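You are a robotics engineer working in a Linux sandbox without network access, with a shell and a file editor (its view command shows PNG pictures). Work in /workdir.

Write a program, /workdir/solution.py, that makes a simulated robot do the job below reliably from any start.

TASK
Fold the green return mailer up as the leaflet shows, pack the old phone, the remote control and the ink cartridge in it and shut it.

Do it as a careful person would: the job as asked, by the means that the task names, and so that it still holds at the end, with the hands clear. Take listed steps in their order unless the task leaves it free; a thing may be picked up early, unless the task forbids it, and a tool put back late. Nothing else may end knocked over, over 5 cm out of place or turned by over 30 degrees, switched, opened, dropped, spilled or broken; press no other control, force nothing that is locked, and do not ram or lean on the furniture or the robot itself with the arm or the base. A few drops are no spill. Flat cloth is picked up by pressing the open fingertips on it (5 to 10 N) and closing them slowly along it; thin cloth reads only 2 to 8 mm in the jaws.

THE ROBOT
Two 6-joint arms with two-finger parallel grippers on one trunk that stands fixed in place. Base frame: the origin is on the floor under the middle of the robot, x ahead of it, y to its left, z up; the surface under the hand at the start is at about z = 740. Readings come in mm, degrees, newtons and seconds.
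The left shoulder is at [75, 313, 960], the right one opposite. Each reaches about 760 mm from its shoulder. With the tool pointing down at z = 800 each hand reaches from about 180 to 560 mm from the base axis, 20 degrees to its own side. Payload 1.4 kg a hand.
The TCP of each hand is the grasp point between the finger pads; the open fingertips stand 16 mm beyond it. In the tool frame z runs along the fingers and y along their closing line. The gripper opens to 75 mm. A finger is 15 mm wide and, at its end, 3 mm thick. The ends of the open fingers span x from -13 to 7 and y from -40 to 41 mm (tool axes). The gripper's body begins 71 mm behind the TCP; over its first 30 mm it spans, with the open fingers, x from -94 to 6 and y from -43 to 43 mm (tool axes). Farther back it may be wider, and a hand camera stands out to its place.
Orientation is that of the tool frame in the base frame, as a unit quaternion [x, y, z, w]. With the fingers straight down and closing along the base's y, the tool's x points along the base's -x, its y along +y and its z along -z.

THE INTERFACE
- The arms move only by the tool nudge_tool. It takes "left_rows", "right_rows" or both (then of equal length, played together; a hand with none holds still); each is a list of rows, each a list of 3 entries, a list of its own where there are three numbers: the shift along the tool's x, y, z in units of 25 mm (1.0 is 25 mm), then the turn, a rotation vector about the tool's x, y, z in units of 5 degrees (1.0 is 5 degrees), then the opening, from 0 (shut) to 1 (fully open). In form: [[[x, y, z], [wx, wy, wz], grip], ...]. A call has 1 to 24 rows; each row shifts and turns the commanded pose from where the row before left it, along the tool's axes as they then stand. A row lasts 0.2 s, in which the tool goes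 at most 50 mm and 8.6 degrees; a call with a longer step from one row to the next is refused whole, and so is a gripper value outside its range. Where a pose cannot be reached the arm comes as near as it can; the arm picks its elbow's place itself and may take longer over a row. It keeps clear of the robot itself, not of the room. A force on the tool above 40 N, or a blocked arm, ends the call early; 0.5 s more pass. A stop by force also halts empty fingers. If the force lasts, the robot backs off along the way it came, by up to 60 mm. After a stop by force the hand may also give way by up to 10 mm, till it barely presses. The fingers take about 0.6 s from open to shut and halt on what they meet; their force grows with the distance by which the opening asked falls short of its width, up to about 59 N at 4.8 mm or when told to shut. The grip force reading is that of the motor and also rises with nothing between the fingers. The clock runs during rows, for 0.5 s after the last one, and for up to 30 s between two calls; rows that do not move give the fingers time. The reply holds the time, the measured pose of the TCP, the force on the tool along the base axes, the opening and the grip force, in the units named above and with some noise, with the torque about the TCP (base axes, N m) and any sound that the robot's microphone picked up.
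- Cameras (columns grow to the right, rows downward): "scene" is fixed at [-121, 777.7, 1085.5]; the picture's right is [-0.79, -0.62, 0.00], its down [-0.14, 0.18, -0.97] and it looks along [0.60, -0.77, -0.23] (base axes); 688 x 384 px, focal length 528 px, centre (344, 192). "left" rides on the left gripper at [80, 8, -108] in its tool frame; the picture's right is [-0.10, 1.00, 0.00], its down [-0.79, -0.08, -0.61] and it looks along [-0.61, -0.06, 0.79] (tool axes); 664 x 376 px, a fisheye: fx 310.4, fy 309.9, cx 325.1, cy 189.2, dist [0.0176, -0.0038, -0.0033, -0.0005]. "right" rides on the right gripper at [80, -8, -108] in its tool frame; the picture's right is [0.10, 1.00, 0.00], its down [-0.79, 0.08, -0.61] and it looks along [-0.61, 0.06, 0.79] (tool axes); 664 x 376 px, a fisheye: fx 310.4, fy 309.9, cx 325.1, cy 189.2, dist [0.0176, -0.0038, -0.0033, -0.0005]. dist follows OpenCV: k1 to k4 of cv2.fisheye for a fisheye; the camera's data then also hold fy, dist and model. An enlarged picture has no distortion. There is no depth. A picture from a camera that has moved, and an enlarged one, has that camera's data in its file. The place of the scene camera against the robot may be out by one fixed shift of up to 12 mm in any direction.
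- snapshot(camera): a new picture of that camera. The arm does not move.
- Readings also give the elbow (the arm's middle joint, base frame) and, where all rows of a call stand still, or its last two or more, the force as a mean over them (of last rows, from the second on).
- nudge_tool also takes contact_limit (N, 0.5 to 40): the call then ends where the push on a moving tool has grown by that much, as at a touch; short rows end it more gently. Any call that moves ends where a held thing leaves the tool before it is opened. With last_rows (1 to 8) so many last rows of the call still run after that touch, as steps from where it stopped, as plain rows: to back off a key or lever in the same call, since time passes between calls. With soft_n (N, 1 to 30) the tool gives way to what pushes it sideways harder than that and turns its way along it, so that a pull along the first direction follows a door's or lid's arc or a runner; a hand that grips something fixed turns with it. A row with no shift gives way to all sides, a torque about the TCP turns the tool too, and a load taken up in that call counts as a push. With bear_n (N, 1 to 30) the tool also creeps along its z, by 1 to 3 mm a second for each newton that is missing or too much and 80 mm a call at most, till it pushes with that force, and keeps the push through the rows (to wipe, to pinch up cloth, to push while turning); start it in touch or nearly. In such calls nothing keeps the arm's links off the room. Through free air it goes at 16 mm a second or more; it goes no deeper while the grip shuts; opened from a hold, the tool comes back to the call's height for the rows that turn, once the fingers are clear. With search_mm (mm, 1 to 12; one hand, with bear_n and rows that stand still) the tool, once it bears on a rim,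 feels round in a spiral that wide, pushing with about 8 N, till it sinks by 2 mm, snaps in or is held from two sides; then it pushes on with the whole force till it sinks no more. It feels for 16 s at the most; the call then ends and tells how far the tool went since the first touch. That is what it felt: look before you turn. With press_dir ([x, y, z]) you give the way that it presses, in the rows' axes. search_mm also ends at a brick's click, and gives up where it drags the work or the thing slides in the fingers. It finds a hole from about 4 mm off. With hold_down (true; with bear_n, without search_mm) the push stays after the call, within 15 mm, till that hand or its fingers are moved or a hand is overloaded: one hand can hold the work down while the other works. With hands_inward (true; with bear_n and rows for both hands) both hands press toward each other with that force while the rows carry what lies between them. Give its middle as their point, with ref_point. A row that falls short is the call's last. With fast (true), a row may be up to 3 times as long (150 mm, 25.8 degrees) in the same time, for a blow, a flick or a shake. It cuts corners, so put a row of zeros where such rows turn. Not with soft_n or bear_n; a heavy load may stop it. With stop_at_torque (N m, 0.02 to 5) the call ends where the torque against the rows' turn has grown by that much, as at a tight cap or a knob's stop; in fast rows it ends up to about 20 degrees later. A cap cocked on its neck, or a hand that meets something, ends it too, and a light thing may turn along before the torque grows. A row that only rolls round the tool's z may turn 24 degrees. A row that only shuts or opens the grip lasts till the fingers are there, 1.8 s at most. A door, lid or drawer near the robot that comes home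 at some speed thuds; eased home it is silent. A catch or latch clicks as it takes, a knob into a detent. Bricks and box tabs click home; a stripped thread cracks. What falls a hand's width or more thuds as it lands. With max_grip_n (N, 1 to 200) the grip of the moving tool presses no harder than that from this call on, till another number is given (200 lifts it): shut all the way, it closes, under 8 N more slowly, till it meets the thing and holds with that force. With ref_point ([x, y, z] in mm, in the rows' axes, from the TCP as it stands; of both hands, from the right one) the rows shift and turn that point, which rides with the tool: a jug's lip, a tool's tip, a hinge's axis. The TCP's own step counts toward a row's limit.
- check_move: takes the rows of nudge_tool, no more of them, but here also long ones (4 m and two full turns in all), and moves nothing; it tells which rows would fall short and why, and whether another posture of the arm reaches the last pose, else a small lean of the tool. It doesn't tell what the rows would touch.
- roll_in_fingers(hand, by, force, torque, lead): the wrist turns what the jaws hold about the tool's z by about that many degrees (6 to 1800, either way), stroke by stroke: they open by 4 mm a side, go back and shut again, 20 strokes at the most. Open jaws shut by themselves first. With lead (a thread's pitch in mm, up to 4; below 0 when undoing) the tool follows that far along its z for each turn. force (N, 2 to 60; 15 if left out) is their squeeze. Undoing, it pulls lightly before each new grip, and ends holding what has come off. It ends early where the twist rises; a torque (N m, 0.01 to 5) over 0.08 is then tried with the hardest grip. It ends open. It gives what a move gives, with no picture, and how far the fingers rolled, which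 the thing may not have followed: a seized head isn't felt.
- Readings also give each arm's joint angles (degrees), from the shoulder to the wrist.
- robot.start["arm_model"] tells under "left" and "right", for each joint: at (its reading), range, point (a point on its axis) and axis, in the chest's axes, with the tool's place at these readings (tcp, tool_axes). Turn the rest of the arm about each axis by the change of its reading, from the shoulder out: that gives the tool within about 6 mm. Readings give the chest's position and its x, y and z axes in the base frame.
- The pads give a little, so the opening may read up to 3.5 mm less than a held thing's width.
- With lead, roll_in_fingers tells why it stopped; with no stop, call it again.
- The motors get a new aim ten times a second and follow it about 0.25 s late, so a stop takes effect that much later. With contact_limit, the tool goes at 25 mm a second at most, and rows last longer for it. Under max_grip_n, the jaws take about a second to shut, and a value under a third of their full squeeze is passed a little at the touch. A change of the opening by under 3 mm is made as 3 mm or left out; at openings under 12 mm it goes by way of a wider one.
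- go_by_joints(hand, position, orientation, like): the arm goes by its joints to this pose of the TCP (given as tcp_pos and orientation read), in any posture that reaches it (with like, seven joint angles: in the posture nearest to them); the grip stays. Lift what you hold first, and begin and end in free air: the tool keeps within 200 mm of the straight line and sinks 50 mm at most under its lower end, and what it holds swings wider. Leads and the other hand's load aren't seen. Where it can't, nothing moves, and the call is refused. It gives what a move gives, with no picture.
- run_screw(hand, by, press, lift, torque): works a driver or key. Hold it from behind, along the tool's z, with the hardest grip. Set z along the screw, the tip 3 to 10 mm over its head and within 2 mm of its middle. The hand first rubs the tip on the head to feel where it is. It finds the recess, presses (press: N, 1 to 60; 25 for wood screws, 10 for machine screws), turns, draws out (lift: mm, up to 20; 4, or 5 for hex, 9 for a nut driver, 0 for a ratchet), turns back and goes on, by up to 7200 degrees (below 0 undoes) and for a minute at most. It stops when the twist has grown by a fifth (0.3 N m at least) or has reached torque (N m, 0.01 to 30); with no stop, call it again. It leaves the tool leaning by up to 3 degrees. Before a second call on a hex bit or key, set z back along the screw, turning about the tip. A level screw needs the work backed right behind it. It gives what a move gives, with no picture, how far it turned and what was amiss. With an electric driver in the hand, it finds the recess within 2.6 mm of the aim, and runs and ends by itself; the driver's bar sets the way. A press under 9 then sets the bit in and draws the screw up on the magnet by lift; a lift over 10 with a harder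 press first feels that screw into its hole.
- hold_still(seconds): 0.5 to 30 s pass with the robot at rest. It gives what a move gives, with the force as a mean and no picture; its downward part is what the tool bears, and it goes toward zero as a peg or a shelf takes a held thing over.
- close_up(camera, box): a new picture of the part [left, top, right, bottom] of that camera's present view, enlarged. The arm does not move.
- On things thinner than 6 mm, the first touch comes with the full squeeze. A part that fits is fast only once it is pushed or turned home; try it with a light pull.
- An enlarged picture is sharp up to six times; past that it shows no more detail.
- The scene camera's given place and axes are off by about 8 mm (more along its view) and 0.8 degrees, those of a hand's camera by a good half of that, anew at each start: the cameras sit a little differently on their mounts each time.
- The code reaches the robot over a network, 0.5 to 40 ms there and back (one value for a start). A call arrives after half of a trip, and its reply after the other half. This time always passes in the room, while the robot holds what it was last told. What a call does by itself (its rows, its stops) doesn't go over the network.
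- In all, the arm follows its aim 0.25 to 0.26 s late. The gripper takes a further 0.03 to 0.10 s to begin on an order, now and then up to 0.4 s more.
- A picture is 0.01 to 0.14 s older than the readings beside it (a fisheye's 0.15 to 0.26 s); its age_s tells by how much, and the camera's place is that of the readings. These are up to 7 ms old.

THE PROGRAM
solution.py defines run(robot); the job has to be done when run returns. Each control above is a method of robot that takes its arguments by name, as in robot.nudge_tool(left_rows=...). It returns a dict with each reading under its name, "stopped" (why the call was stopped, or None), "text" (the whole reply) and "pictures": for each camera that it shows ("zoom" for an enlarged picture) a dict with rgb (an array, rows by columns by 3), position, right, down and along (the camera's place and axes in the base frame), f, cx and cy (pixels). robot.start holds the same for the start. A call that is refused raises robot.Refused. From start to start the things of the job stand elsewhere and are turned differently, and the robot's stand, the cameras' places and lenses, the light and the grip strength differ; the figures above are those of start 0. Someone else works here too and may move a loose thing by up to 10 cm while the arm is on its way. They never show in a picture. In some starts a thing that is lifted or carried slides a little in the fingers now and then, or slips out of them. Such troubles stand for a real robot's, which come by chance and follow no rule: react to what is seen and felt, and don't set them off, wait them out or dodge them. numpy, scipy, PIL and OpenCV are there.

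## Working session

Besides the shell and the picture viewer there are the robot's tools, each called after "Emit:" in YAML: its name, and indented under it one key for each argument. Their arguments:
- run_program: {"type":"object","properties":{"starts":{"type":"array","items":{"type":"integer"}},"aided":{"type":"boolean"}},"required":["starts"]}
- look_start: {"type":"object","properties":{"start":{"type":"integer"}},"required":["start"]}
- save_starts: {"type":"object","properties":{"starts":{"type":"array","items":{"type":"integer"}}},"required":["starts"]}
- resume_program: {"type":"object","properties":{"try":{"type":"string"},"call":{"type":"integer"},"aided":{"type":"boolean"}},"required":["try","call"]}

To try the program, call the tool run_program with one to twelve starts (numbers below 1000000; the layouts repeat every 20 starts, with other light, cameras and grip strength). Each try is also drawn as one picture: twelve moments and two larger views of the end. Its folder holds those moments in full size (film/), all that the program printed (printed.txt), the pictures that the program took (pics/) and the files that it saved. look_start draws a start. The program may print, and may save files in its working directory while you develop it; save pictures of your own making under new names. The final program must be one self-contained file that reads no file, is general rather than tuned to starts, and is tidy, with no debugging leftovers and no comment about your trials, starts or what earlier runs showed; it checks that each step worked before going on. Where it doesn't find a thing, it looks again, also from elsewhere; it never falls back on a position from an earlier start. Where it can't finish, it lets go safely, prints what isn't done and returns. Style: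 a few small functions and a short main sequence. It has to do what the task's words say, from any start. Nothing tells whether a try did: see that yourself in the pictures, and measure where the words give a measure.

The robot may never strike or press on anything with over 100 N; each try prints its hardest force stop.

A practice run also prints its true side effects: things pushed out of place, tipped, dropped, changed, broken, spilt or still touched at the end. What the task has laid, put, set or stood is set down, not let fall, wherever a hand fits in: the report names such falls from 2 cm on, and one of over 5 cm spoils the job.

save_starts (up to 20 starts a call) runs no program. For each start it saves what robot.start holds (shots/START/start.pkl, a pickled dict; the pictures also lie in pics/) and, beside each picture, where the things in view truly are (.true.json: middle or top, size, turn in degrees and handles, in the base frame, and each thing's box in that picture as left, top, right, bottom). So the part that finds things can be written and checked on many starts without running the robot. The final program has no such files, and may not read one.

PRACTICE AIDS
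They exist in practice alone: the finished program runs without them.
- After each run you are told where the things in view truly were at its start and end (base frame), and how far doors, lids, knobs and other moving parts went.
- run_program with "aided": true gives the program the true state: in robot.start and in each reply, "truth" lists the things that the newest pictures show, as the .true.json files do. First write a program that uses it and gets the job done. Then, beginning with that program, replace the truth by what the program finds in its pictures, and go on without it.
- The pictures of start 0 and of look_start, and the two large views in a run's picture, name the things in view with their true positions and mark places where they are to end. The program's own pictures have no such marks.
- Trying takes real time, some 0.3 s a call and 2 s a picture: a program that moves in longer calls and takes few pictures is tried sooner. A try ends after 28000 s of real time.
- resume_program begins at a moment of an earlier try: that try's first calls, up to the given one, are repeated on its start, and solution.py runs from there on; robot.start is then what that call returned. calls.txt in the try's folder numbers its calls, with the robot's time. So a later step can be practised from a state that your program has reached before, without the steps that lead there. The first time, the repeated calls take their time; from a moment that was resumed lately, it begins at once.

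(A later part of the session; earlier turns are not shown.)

View /workdir/v/scenes0.png

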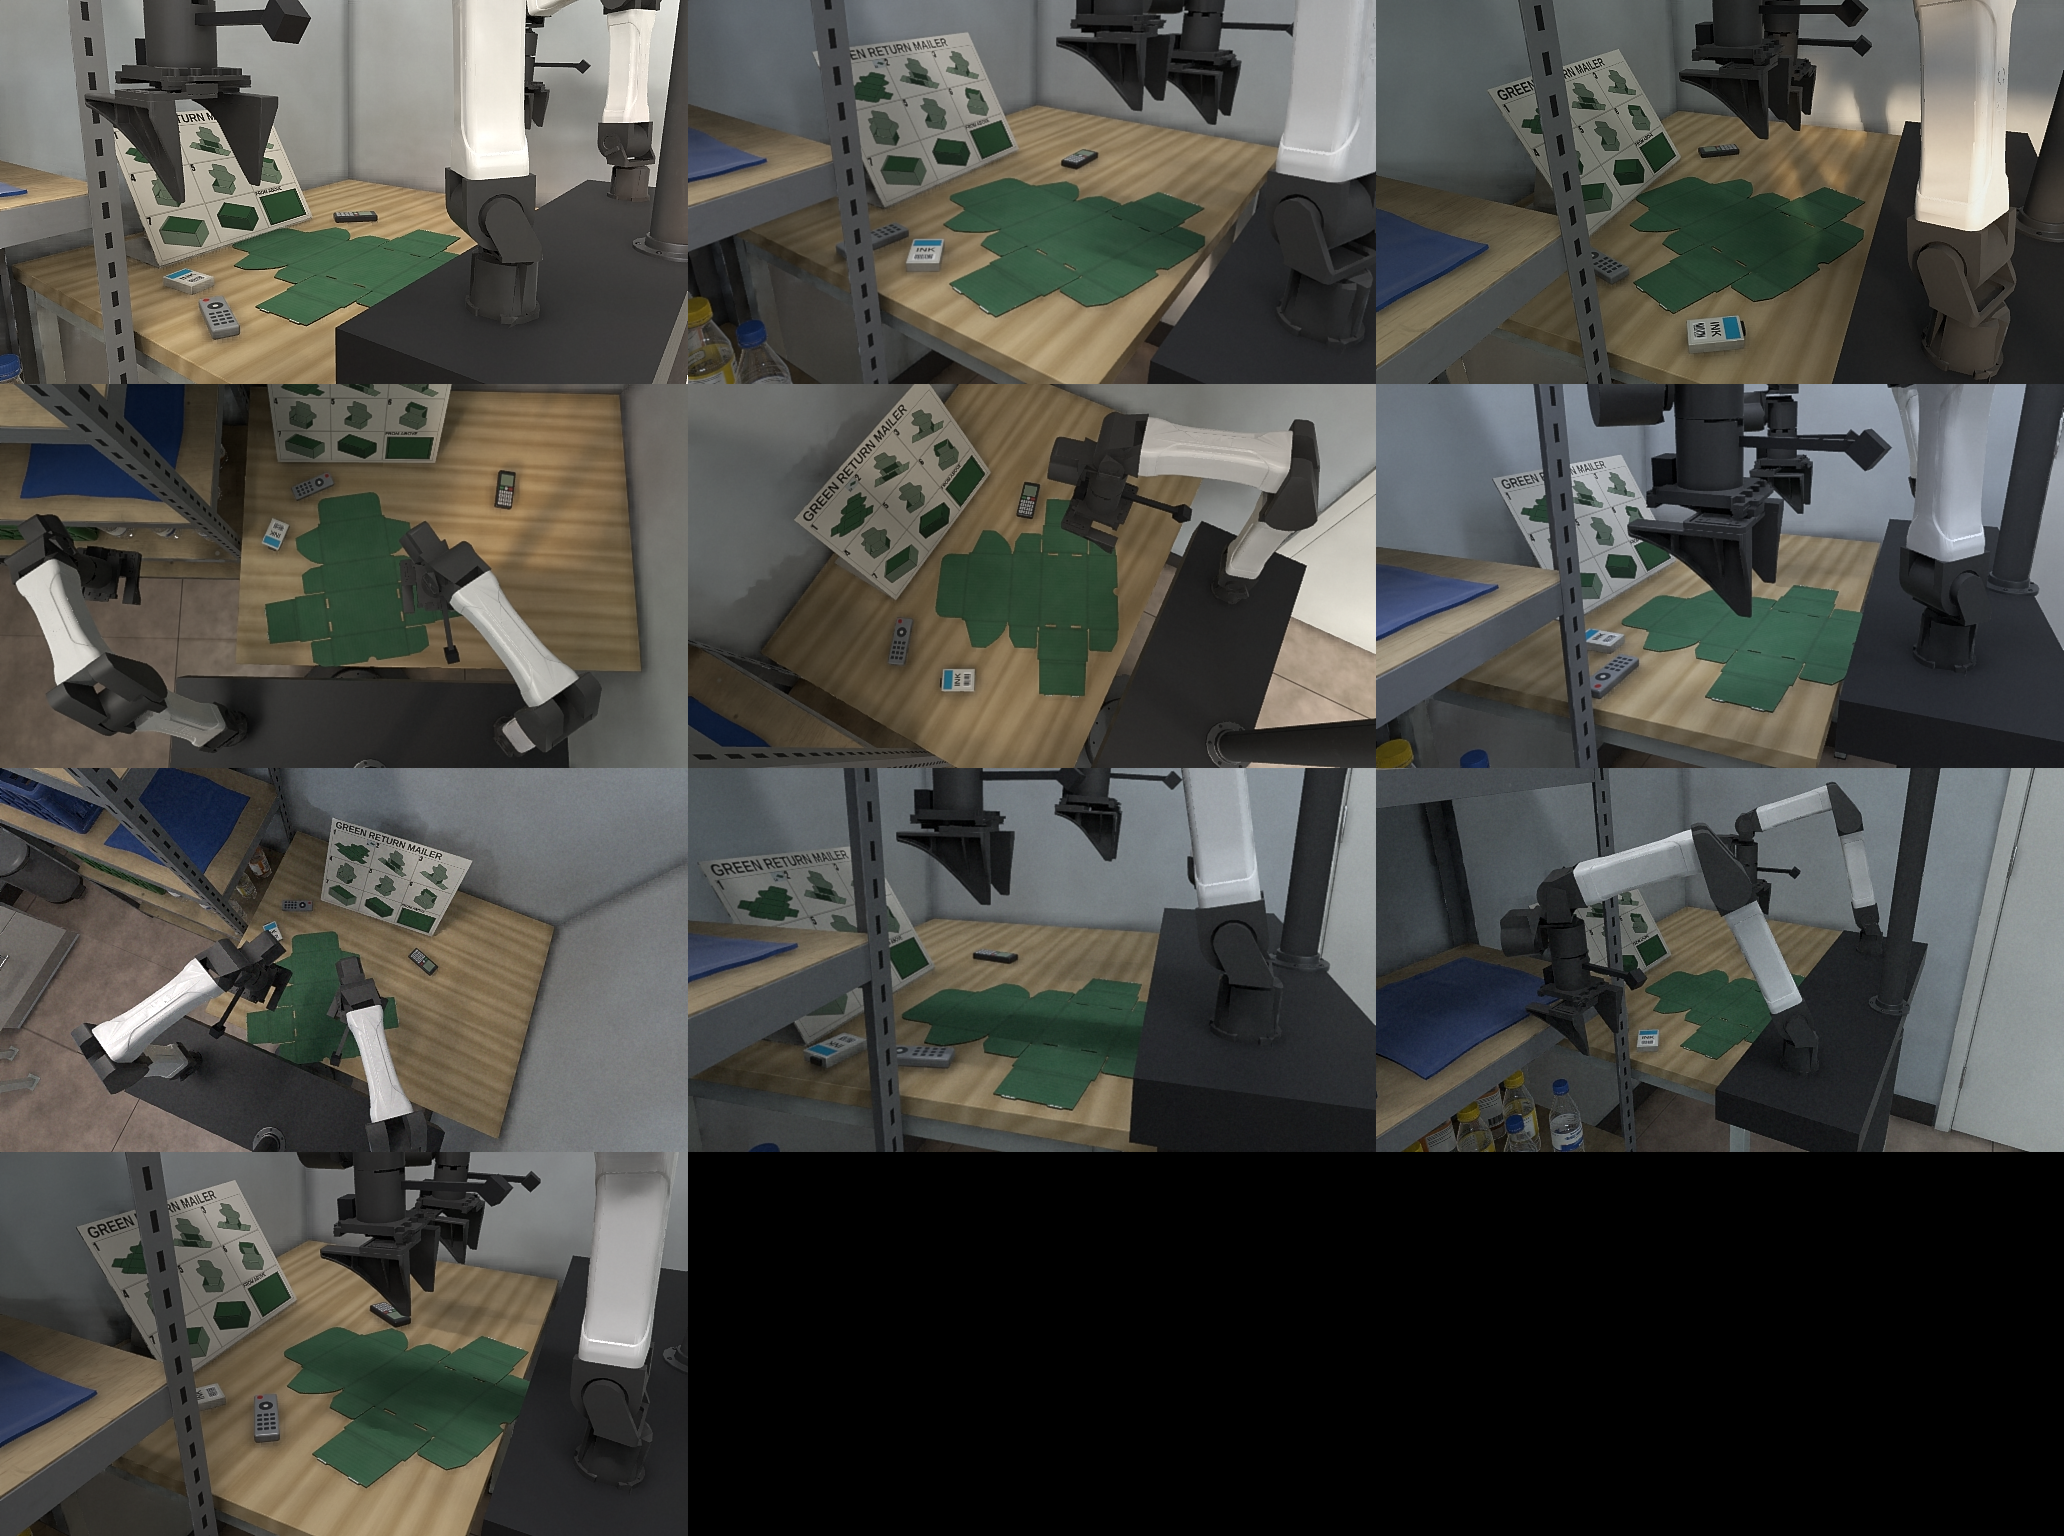

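```bash
cd /workdir && ls && cat b.sh last.sh && cat geo.py arm.py
```

```text
arm.py
b.sh
build.py
cal1.py
cal2.py
cal3.py
col.npy
dev.py
exp.py
eye.py
fitcol.py
fold.py
geo.py
last.sh
lay.py
lib.py
mont.py
pics
rch.py
rect.py
runs
shots
solution.py
start0
t.py
t2.py
v
vis.py
#!/bin/bash
cd /workdir && python3 build.py geo.py arm.py eye.py $(ls card.py 2>/dev/null) fold.py $(ls things.py 2>/dev/null) dev.py ${1:-exp.py} && python3 -c "import ast;ast.parse(open('solution.py').read())"
#!/bin/bash
# show the log of the newest try (or of $1), with the call numbers of its marks
d=${1:-$(ls -d /workdir/runs/* | tail -1)}; echo $d; cat $d/log.txt
for f in $d/ck_*.pkl; do [ -e $f ] || continue; t=${f##*_}; t=${t%.pkl}; echo -n "$(basename $f):$(grep " $t s nudge" $d/calls.txt | tail -1 | cut -d' ' -f1) "; done; echo
ls $d/pics | grep -v json | sed 's/.png//' | tail -${2:-14} | tr '\n' ' '
import cv2
import numpy as np
from scipy.spatial.transform import Rotation

# ---------------------------------------------------------------- geometry

X, Y, Z = np.eye(3)
DOWN = np.diag([-1.0, 1.0, -1.0])
TABLE = 740.0
HANDS = ("left", "right")
SIDE = {"left": 1, "right": -1}


class Failed(Exception):
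    """A step did not work and cannot be put right."""


def unit(v):
    v = np.asarray(v, float)
    return v / np.linalg.norm(v)


def rot(axis, degrees):
    return Rotation.from_rotvec(unit(axis) * np.radians(degrees)).as_matrix()


def rotvec(R):
    return np.degrees(Rotation.from_matrix(R).as_rotvec())


def frame(R=np.eye(3), p=(0, 0, 0)):
    T = np.eye(4)
    T[:3, :3], T[:3, 3] = R, p
    return T


def inv(T):
    return frame(T[:3, :3].T, -T[:3, :3].T @ T[:3, 3])


def apply(T, points):
    return np.asarray(points, float) @ T[:3, :3].T + T[:3, 3]


def hinge(point, axis, degrees):
    R = rot(axis, degrees)
    return frame(R, point - R @ np.asarray(point, float))


def twist(x):
    return frame(Rotation.from_rotvec(np.radians(x[3:6])).as_matrix(), x[:3])


def gap(A, B):
    """Shift and turn that lead from pose A to pose B, in the outer frame."""
    return np.r_[B[:3, 3] - A[:3, 3], rotvec(B[:3, :3] @ A[:3, :3].T)]


def blend(A, B, t):
    d = gap(A, B) * t
    return frame(twist(d)[:3, :3] @ A[:3, :3], A[:3, 3] + d[:3])


def planar(x, y, yaw, z=TABLE):
    return frame(rot(Z, yaw), (x, y, z))


def heading(T):
    return np.degrees(np.arctan2(T[1, 0], T[0, 0]))


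def square(axes):
    u, _, vt = np.linalg.svd(np.array(axes, float).T)
    return u @ vt


def minimise(misses, x, soft, rounds):
    """Gauss-Newton that discounts misses beyond `soft`: the best x, its misses and its covariance."""
    x = np.array(x, float)
    for _ in range(rounds):
        r = misses(x)
        J = np.array([(misses(x + d) - r) / 0.01 for d in 0.01 * np.eye(len(x))]).T
        for _ in range(4):
            weighted = J.T / (1 + (r / soft) ** 2)
            step = -np.linalg.solve(weighted @ J, weighted @ r)
            x, r = x + step, r + J @ step
    return x, misses(x), np.linalg.inv(weighted @ J)

from geo import *
# -------------------------------------------------------------------- arms

JOINTS = [0, 1, 3, 4, 5, 6]
FRICTION = np.array([0.37, 0.3, 0.83, 0.6, 0.65, 0.6])  # degrees that an unloaded joint trails its aim
LOAD_FRICTION = np.array([0, 0.72, 0, 1.2, 0, 0])
STIFFNESS = np.array([80, 80, 80, 10, 10, 10]) * 1000 * np.radians(1) ** 2  # N mm for a degree of lag and of turn
TIP = 16.0


class Arm:
    """Kinematics of one arm, with the errors of its joints and of its camera's mount."""

    def __init__(self, start, name):
        model, chest = start["arm_model"][name], np.array(start["chest position"])
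        self.name = name
        self.home = np.array(model["at"])[JOINTS]
        self.range = np.array(model["range"])[JOINTS]
        self.points = np.array(model["point"])[JOINTS] + chest
        self.axes = np.array([unit(model["axis"][j]) for j in JOINTS])
        self.cross = [np.cross(np.eye(3), a) for a in self.axes]
        self.tool = frame(square(model["tool_axes"]), model["tcp"] + chest)
        self.q = self.home
        self.read(start)
        self.given_mount = inv(self.fk(self.q)) @ camera_pose(start["pictures"][name])
        self.set_errors(np.zeros(18))
        self.grip = 1.0
        self.restart()

    def set_errors(self, errors):
        self.errors = errors
        self.offset, self.shift, self.sag = errors[:6], errors[6:9], errors[9:12]
        self.mount = frame(twist(errors[12:])[:3, :3] @ self.given_mount[:3, :3],
                           self.given_mount[:3, 3] + errors[12:15])

    def read(self, reply):
        pose = frame(Rotation.from_quat(reply[self.name + "_orientation"]).as_matrix(),
                     reply[self.name + "_tcp_pos"])
        self.q = self.ik(pose, np.array(reply[self.name + "_joint angles"])[JOINTS], -5)[0]
        self.width = reply[self.name + "_gripper_width"]
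        self.force = np.array(reply[self.name + "_ft_force"])

    def restart(self):
        """Take the present posture as the commanded one."""
        self.aim, self.lead, self.push = self.q, np.zeros(6), np.zeros(3)
        self.pusher = np.array([0, 0, TIP])
        self.command = self.fk(self.q)

    def chain(self, q):
        R, p, points, axes = np.eye(3), np.zeros(3), [], []
        for point, axis, K, t in zip(self.points, self.axes, self.cross, np.radians(q - self.home)):
            points.append(R @ point + p)
            axes.append(R @ axis)
            R = R @ (np.eye(3) + np.sin(t) * K + (1 - np.cos(t)) * K @ K)
            p = points[-1] - R @ point
        return frame(R, p) @ self.tool, np.array(points), np.array(axes)

    def fk(self, q):
        return self.chain(q)[0]

    def jacobian(self, q):
        T, points, axes = self.chain(q)
        return T, np.vstack([np.radians(np.cross(axes, T[:3, 3] - points).T), axes.T])

    def ik(self, pose, q, margin=0.0):
        weight = np.array([1, 1, 1, 3, 3, 3.0])
        for _ in range(40):
            T, J = self.jacobian(q)
            miss, J = gap(T, pose) * weight, J * weight[:, None]
            if np.linalg.norm(miss) < 0.03:
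                break
            step = np.linalg.solve(J.T @ J + 0.02 * np.eye(6), J.T @ miss)
            q = np.clip(q + step * min(1, 20 / np.abs(step).max()),
                        self.range[:, 0] + margin, self.range[:, 1] - margin)
        return q, np.linalg.norm(miss)

    def load(self, q):
        """Each joint's lever on the hand's weight, in units of 300 mm."""
        T, points, axes = self.chain(q)
        return (np.cross(apply(T, (-38, 0, -110)) - points, -Z / 300) * axes).sum(1)

    def friction(self, q):
        return FRICTION + LOAD_FRICTION * np.abs(self.load(q))

    def bend(self, q):
        """True joint angles less the read ones."""
        return self.offset + np.r_[0, self.sag, 0, 0] * self.load(q)

    def true(self, q):
        return frame(p=self.shift) @ self.fk(q + self.bend(q))

    def solve(self, pose, q):
        """Joint readings at which the tool truly stands at the pose, and by how much it misses."""
        miss = 0
        for _ in range(2):
            bend = self.bend(q)
            q, miss = self.ik(frame(p=-self.shift) @ pose, q + bend, -4)
            q = q - bend
        kept = np.clip(q, self.range[:, 0] + 2.5, self.range[:, 1] - 2.5)
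        return kept, miss + 4 * np.abs(kept - q).sum()

    @property
    def pose(self):
        return self.true(self.q)

    @property
    def goal(self):
        return self.true(self.aim)

    def row(self, aim, lead, grip):
        """The next row toward the given joint aim, and whether it gets there."""
        T, J = self.jacobian(aim)
        effort = np.r_[self.push, np.radians(np.cross(T[:3, :3] @ self.pusher, self.push))] @ J
        target = self.fk(aim + lead + effort / STIFFNESS)
        step = gap(self.command, target)
        part = min(1, 48 / (np.linalg.norm(step[:3]) + 1e-9), 8.3 / (np.linalg.norm(step[3:]) + 1e-9))
        back = self.command[:3, :3].T
        self.command = blend(self.command, target, part)
        self.aim, self.lead, self.grip = aim, lead, grip
        return [(back @ step[:3] * part / 25).tolist(), (back @ step[3:] * part / 5).tolist(), float(grip)], part == 1

    def lead_for(self, aim):
        """The lead that overcomes each joint's friction on the way to the aim."""
        friction = self.friction(aim)
        return np.clip(self.lead + 8 * (aim - self.aim), -friction, friction)


def camera_pose(picture):
    return frame(square([picture["right"], picture["down"], picture["along"]]), picture["position"])


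def steps(start, poses, speed):
    """Poses at most `speed` mm apart along a path through the given ones."""
    path = []
    for pose in poses:
        d = gap(start, pose)
        n = int(np.ceil(max(np.linalg.norm(d[:3]) / speed, np.linalg.norm(d[3:]) / min(7, speed / 2), 1e-6)))
        path += [blend(start, pose, (i + 1) / n) for i in range(n)]
        start = pose
    return path


class Rig:
    """The robot: moves in true poses, and keeps what is known of the mailer."""

    def __init__(self, robot):
        self.robot = robot
        self.arms = {name: Arm(robot.start, name) for name in HANDS}
        self.heard = []

    def __getitem__(self, name):
        return self.arms[name]

    def send(self, rows, **options):
        count = len(next(iter(rows.values())))
        for first in range(0, count, 24):
            reply = self.robot.nudge_tool(**{name + "_rows": r[first:first + 24] for name, r in rows.items()},
                                          **options)
            self.reply = reply
            for arm in self.arms.values():
                arm.read(reply)
            if reply["stopped"] or any("out of reach" in key for key in reply):
                for name in rows:
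                    self[name].restart()
                raise Failed("a move was cut short: " + reply["text"])

    def play(self, paths, grips, pushes):
        """Play paths of equal length, one pose to a row, while the pushes change evenly to the given ones."""
        rows = {name: [] for name in paths}
        plans = {}
        for name, path in paths.items():
            q, plans[name] = self[name].aim, []
            for pose in path:
                q, miss = self[name].solve(pose, q)
                if miss > 8:
                    raise Failed("the %s hand cannot reach %s %s" % (name, pose[:3, 3].round(), q.round()))
                plans[name].append(q)
        for done, aims in enumerate(zip(*plans.values())):
            for name, push in pushes.items():
                self[name].push = self[name].push + (push - self[name].push) / (len(plans[name]) - done)
            leads = [self[name].lead_for(aim) for name, aim in zip(plans, aims)]
            there = False
            while not there:
                there = True
                for name, aim, lead in zip(plans, aims, leads):
                    row, reached = self[name].row(aim, lead, grips.get(name, self[name].grip))
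                    rows[name].append(row)
                    there &= reached
        self.send(rows)

    def move(self, speed=25, grips={}, pushes={}, **ways):
        """Move one hand or both, each to a pose or through a list of poses; both arrive together."""
        paths = {name: steps(self[name].goal, way if isinstance(way, list) else [way], speed)
                 for name, way in ways.items()}
        count = max(map(len, paths.values()))
        for name, path in paths.items():
            path = [self[name].goal] + path
            at = np.arange(1, count + 1) * (len(path) - 1) / count
            paths[name] = [blend(path[min(int(t), len(path) - 2)], path[min(int(t), len(path) - 2) + 1],
                                 t - min(int(t), len(path) - 2)) for t in at]
        self.play(paths, grips, pushes)

    def hold(self, count=1, **grips):
        """Stand still for some rows, with new openings if any are given."""
        self.send({name: [self[name].row(self[name].aim, self[name].lead, grips.get(name, self[name].grip))[0]
                          for _ in range(count)] for name in grips or HANDS})

    def squeeze(self, name, force):
        """Shut the fingers on what lies between them with that force."""
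        arm = self[name]
        self.send({name: [arm.row(arm.aim, arm.lead, 0)[0] for _ in range(4)]}, max_grip_n=force)

    def settle(self, *names, within=0.8, tries=5):
        """In free air: work each joint up to its aim."""
        before = {name: np.inf for name in names}
        self.hold(1)
        for _ in range(tries):
            rows = {}
            for name in names:
                arm = self[name]
                off = gap(arm.pose, arm.goal)
                if np.linalg.norm(off[:3]) > within or np.linalg.norm(off[3:]) > within:
                    miss, friction = arm.aim - arm.q, arm.friction(arm.q)
                    stuck = np.abs(arm.q - before[name]) < 0.02
                    lead = np.where(miss * arm.lead > 0, arm.lead + miss + 0.15 * stuck * friction * np.sign(miss),
                                    0.85 * friction * np.sign(miss))
                    lead = np.clip(np.where(np.abs(miss) > 0.06 + 0.1 * (np.arange(6) > 2), lead, arm.lead), -3, 3)
                    rows[name], before[name] = [arm.row(arm.aim, lead, arm.grip)[0] for _ in range(3)], arm.q
            if not rows:
                return
            self.send(rows)

    def look(self, name):
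        """A picture of a hand's camera, with the joint readings that belong to it."""
        picture = self.robot.snapshot(camera=name)["pictures"][name]
        arm = self[name]
        picture["hand"] = name
        picture["q"] = arm.ik(camera_pose(picture) @ inv(arm.given_mount), arm.q, -5)[0]
        return picture

    def camera(self, picture):
        arm = self[picture["hand"]]
        return arm.true(picture["q"]) @ arm.mount
```

```bash
cd /workdir && cat eye.py fold.py
```

```text
from arm import *
# ------------------------------------------------------------------ cameras

def project(picture, points):
    """Pixels of points that are given in the camera's frame."""
    centre = (picture["cx"] - 0.5, picture["cy"] - 0.5)
    if picture.get("model") != "fisheye":
        return points[..., :2] / np.maximum(points[..., 2:], 1e-3) * picture["f"] + centre
    r = np.maximum(np.hypot(points[..., 0], points[..., 1]), 1e-9)
    t = np.minimum(np.arctan2(r, points[..., 2]), 1.6)
    scale = t * np.polyval([*picture["dist"][::-1], 1], t * t) / r
    return points[..., :2] * scale[..., None] * (picture["f"], picture["fy"]) + centre


def rays(picture, pixels):
    """Unit rays of a hand camera's pixels, in the camera's frame."""
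    m = (np.asarray(pixels, float) + 0.5 - (picture["cx"], picture["cy"])) / (picture["f"], picture["fy"])
    r = t = np.maximum(np.linalg.norm(m, axis=-1), 1e-9)
    for _ in range(6):
        t = r / np.polyval([*picture["dist"][::-1], 1], t * t)
    return np.concatenate([m * (np.sin(t) / r)[..., None], np.cos(t)[..., None]], -1)


def sample(image, pixels):
    pixels = pixels.astype(np.float32)
    return cv2.remap(image, pixels[..., 0], pixels[..., 1], cv2.INTER_LINEAR)


def colours(picture):
    """How green and how wooden each pixel is, from 0 to 1, and its brightness."""
    if "colours" not in picture:
        r, g, b = cv2.split(cv2.GaussianBlur(picture["rgb"].astype(np.float32), (0, 0), 0.7))
        green, warm = (g - r) / (g + r + 8), (r - b) / (r + b + 8)
        picture["colours"] = np.dstack([np.clip((green - 0.06) / 0.08, 0, 1),
                                        np.clip((warm - 0.08) / 0.06, 0, 1) * (green < 0.03),
                                        (r + g + b) / 3]).astype(np.float32)
    return picture["colours"]


# --------------------------------------------------------------- flat blank

CARD = 2.8
HALF_OUTLINE = [
    (-119, 0), (-120.5, 5.5), (-124.5, 9.5), (-129.7, 11), (-129.7, 95.3), (-127.4, 97), (-125.4, 122.8),
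    (-111.4, 147), (-64, 147), (-60.1, 143), (-60.1, 97), (-57.5, 104), (-57.5, 172), (-53.2, 172.5),
    (-50.6, 249.3), (50.6, 249.3), (53.2, 172.5), (57.5, 172), (57.5, 104), (60.1, 97), (60.1, 143), (64, 147),
    (111.4, 147), (125.4, 122.8), (127.4, 97), (130.3, 94), (130.6, 88), (132.5, 88), (137.5, 105),
    (143.7, 116), (152.7, 127.4), (165.7, 139.8), (179, 150.7), (209.5, 150.7), (233.2, 87.6), (239.5, 87.4),
    (240.3, 82.4), (285.5, 82.4), (293, 80.8), (299.8, 76.4), (304.2, 69.8), (305.7, 62.4), (305.7, 0)]


def mirrored(half):
    return np.array(half + [(u, -v) for u, v in half[::-1] if v], float)


OUTLINE = mirrored(HALF_OUTLINE)


def along_edges(polygon, step):
    """Points along a polygon's sides, with their outward normals."""
    sense = np.sign(cv2.contourArea(polygon.astype(np.float32), True))
    points, normals = [], []
    for a, b in zip(polygon, np.roll(polygon, -1, 0)):
        length = np.linalg.norm(b - a)
        if length >= 6:
            n, d = max(1, int((length - 3) / step)), (b - a) / length
            points += [(*(a + d * (1.5 + (i + 0.5) / n * (length - 3))), 0) for i in range(n)]
            normals += [(sense * d[1], -sense * d[0], 0)] * n
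    return np.array(points), np.array(normals)


def fit_blank(picture, pose, spans=(30, 18, 10, 5, 3)):
    """Refine the flat blank's pose in the camera's frame on its outline: pose, covariance, edge count."""
    points, normals = along_edges(OUTLINE, 4)
    points = points + CARD * Z
    image, first = colours(picture), pose
    for span in spans:
        p = project(picture, apply(pose, points))
        along = project(picture, apply(pose, points + np.cross(Z, normals))) - p
        out = project(picture, apply(pose, points + normals)) - p
        n = along[:, ::-1] * (1, -1) / (np.linalg.norm(along, axis=1, keepdims=True) + 1e-9)
        n *= np.sign((n * out).sum(1, keepdims=True))
        s = np.arange(-span - 6, span + 6.1, 0.5)
        strip, s = sample(image, p[:, None] + s[:, None] * n[:, None]), s[12:-12]

        def mean(channel, a, b):
            return np.mean([strip[:, 12 + d:12 + d + len(s), channel] for d in range(a, b + 1)], 0)

        drop = np.clip(mean(0, -3, -1) - mean(0, 1, 3), 0, 1)
        score = drop * (mean(0, -8, -2) * mean(1, 6, 12) > 0.4) * (1 - 0.5 * np.abs(s) / span)
        near = drop * (np.abs(s - s[score.argmax(1), None]) <= 1.5)
        seen = score.max(1) > 0.2
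        if seen.sum() < 20:
            return pose, None, 0
        found = (p + n * ((near * s).sum(1) / (near.sum(1) + 1e-9))[:, None])[seen]

        def misses(x):
            moved = twist(x) @ pose
            return np.r_[((project(picture, apply(moved, points[seen])) - found) * n[seen]).sum(1),
                         gap(first, moved) / (60, 60, 60, 10, 10, 10)]

        x, left, spread = minimise(misses, np.zeros(6), max(0.5, span / 6), 2)
        pose = twist(x) @ pose
    return pose, spread, int((np.abs(left[:-6]) < 0.8).sum())


def finger_tips(pictures, arm):
    """Pixels of the two open fingertips: the tops of what stays dark in all pictures."""
    light = np.max([colours(p)[..., 2] / np.percentile(colours(p)[..., 2], 80) for p in pictures], 0)
    tips = []
    for x, y in project(pictures[0], apply(inv(arm.given_mount), FINGER_TIPS)):
        left, top = int(x) - 30, int(y) - 30
        patch = cv2.resize(light[top:top + 70, left:left + 60], None, fx=4, fy=4, interpolation=cv2.INTER_CUBIC)
        dark = patch < (np.percentile(patch, 5) + np.percentile(patch, 70)) / 2
        _, labels, stats, _ = cv2.connectedComponentsWithStats(dark.astype(np.uint8))
        rows, columns = np.nonzero(labels == 1 + stats[1:, cv2.CC_STAT_AREA].argmax())
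        end = rows < rows.min() + 12
        tips.append((left + (columns[end].mean() + 0.5) / 4 - 0.5, top + rows.min() / 4 - 0.5))
    return np.array(tips)


FINGER_TIPS = np.array([(6, -39.4, TIP), (6, 39.4, TIP)])
ERROR_SIZE = np.array([0.7, 0.7, 0.7, 2, 2, 2, 3, 3, 2, 0.5, 0.5, 0.5, 3, 3, 3, 0.5, 0.5, 0.5])


def calibrate(rig, views, tips, box):
    """Fit both arms' errors and the blank's pose to views of the flat blank."""
    floor = np.diag([0.6, 0.6, 0.6, 0.15, 0.15, 0.15]) ** 2
    weights = [np.linalg.cholesky(np.linalg.inv(view["spread"] + floor)).T for view in views]

    def misses(x):
        for i, name in enumerate(HANDS):
            rig[name].set_errors(x[3 + 18 * i:21 + 18 * i].copy())
        out = [x[3:] / np.tile(ERROR_SIZE, 2)]
        for view, weight in zip(views, weights):
            off = inv(rig.camera(view)) @ planar(*x[:3]) @ inv(view["blank"])
            out.append(weight @ gap(np.eye(4), off))
        for name, (picture, pixels) in tips.items():
            out.append((project(picture, apply(inv(rig[name].mount), FINGER_TIPS)) - pixels).ravel() / 0.4)
        return np.concatenate(out)

    x = np.r_[box[0, 3], box[1, 3], heading(box), rig["left"].errors, rig["right"].errors]
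    x, left, _ = minimise(misses, minimise(misses, x, 30, 1)[0], 3, 2)
    return planar(*x[:3]), left

from eye import *
# ------------------------------------------------------------- hand poses

def tool(p, lean=0, toward=0, yaw=0, at=(0, 0, TIP)):
    """The hand with its point `at` on p, turned by yaw and leaning toward the heading `toward`."""
    R = rot(rot(Z, toward) @ Y, lean) @ rot(Z, yaw) @ DOWN
    return frame(R, np.array(p, float) - R @ np.array(at, float))


def standing(p, lean=0, toward=0, yaw=0):
    """The shut hand with the lowest corner of its fingertips at the height of p."""
    pose = tool(p, lean, toward, yaw)
    lowest = apply(pose, [(x, y, TIP) for x in (-5, 6) for y in (-2.5, 2.5)])[:, 2].min()
    return frame(p=(p[2] - lowest) * Z) @ pose


def raised(pose, height):
    return frame(p=height * Z) @ pose


def press(rig, force, **poses):
    """Set shut fingertips on the card from above and keep them bearing on it."""
    rig.move(speed=35, grips={name: 0 for name in poses}, **{name: raised(p, 40) for name, p in poses.items()})
    rig.move(speed=12, **{name: raised(p, 6) for name, p in poses.items()})
    rig.settle(*poses, within=1.5, tries=2)
    rig.move(speed=4, **{name: raised(p, -0.5) for name, p in poses.items()})
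    for name in poses:
        rig[name].push = -force * Z
    rig.hold(2)


def lift(rig, height, *names):
    """Stop bearing down and rise."""
    for name in names:
        rig[name].push = np.zeros(3)
    rig.move(speed=15, **{name: raised(rig[name].goal, height) for name in names})


def holding(H, radius, angle, yaw, tilt=0):
    """The hand in line with the flap that turns about H, its fingertips `radius` from the crease."""
    along = tool((radius, 0, CARD / 2), 90, 0, yaw) @ hinge((0, 0, TIP), Y, -tilt)
    return H @ hinge((0, 0, CARD / 2), Y, -angle) @ along


def pad(H, radius, angle, yaw, width, lean=0, tilt=0, up=0):
    """The open hand with its outer pad, `up` above the tip, on a point of the flap that turns about H."""
    point = rot(Y, -angle) @ X * radius - up * Z
    return H @ tool(point, lean, 0, yaw, (0, -np.sign(yaw) * width / 2, TIP)) @ hinge((0, 0, TIP), Y, -tilt)


def hoist(rig, name, H, length, yaw, top=50, force=4, seen=lambda tag: None):
    """Lift a flat flap of the pinned blank: a pad pushes on its edge and carries it up."""
    def push(angle, along, across):
        return {name: H[:3, :3] @ rot(Y, -angle) @ (-along, 0, across)}

    def at(radius, angle):
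        return pad(H, radius, angle, yaw, 75, lean=7.5)

    rig.move(grips={name: 1}, speed=35, **{name: raised(at(length + 5, 0), 60)})
    rig.move(speed=12, **{name: raised(at(length + 5, 0), 7)})
    rig.settle(name, within=1.2, tries=3)
    rig.move(speed=4, pushes=push(0, 0, -3), **{name: at(length + 5, 0)})
    rig.move(speed=2, pushes=push(0, force + 2, -3), **{name: at(length, 0)})
    seen("touch")
    rig.move(speed=2, pushes=push(4, force, 0.6), **{name: at(length, 4)})
    rig.move(speed=8, pushes=push(top, force, 2), **{name: [at(length, a) for a in np.linspace(10, top, 5)]})
    seen("up")
    rig.move(speed=12, pushes=push(0, 0, 0), **{name: at(length + 15, 18)})


def take(rig, name, H, length, yaw, tilt=25, depth=30, seen=lambda tag: None):
    """Raise a flat flap of the pinned blank upright and take it by its faces."""
    for _ in range(3):
        hoist(rig, name, H, length, yaw, seen=seen)
        rig.move(speed=12, grips={name: 0.6}, **{name: [pad(H, length + 12, 20, yaw, 45, tilt=tilt),
                                                        pad(H, length + 8, 0, yaw, 45, tilt=tilt, up=-6)]})
        seen("low")
        way = [pad(H, length, a, yaw, 45, tilt=tilt, up=min(depth - 8, length * np.sin(np.radians(a)) - 6))
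               for a in (20, 30, 40, 50, 60)]
        rig.move(speed=10, **{name: way + [holding(H, length - depth, 90, yaw, tilt)]})
        seen("swept")
        rig.squeeze(name, 200)
        seen("shut")
        if rig[name].width > 1:
            return
    raise Failed("a flap would not come up")


def crease(rig, name, at, start, top, seconds, seen=lambda tag: None):
    """Bend the held flap well past its place and keep it there, so that it stays when it is let go."""
    rig.move(speed=14, **{name: [at(a) for a in np.linspace(start, top, 8)]})
    rig.robot.hold_still(seconds=seconds)
    seen("over")
    rig.move(speed=14, **{name: [at(a) for a in np.linspace(top, 90, 5)]})
    rig.hold(2, **{name: 0.4})
    rig.move(speed=20, **{name: rig[name].goal @ frame(p=-60 * Z)})
    seen("free")


def prise(rig, name, H, length, yaw, top=45, bear=25, squeeze=15, seen=lambda tag: None):
    """Lift a flat flap: one fingertip bears on the card by the crease, the other pad takes the edge."""
    arm, inner = rig[name], np.sign(yaw)
    foot = min(length + 5 - 75, 0.0)

    def pose(angle, width):
        flat = tool((foot, 0, CARD), 2.2, 0, yaw, (0, inner * width / 2, TIP))
        return raised(H @ hinge((foot - 2, 0, CARD), Y, -angle) @ flat, -0.5)

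    rig.move(grips={name: 1}, **{name: raised(pose(0, 75), 60)})
    rig.move(speed=12, **{name: raised(pose(0, 75), 7)})
    rig.settle(name)
    arm.pusher = np.array([0, inner * 32, TIP])
    rig.move(speed=4, **{name: pose(0, 75)})
    rig.move(pushes={name: -bear * Z}, **{name: pose(0, 75)})
    seen("down")
    rig.squeeze(name, squeeze)
    width = arm.width
    seen("shut")
    arm.pusher = np.array([0, inner * width / 2, TIP])
    for a in (10, 25, top):
        rig.move(speed=14, **{name: [pose(angle, rig[name].width) for angle in (a - 5, a)]})
        seen("up")
    rig.move(pushes={name: 0 * Z}, grips={name: 1}, speed=3, **{name: raised(pose(top, 75), 5)})
    arm.pusher = TIP * Z
    lift(rig, 60, name)
    seen("off")
```

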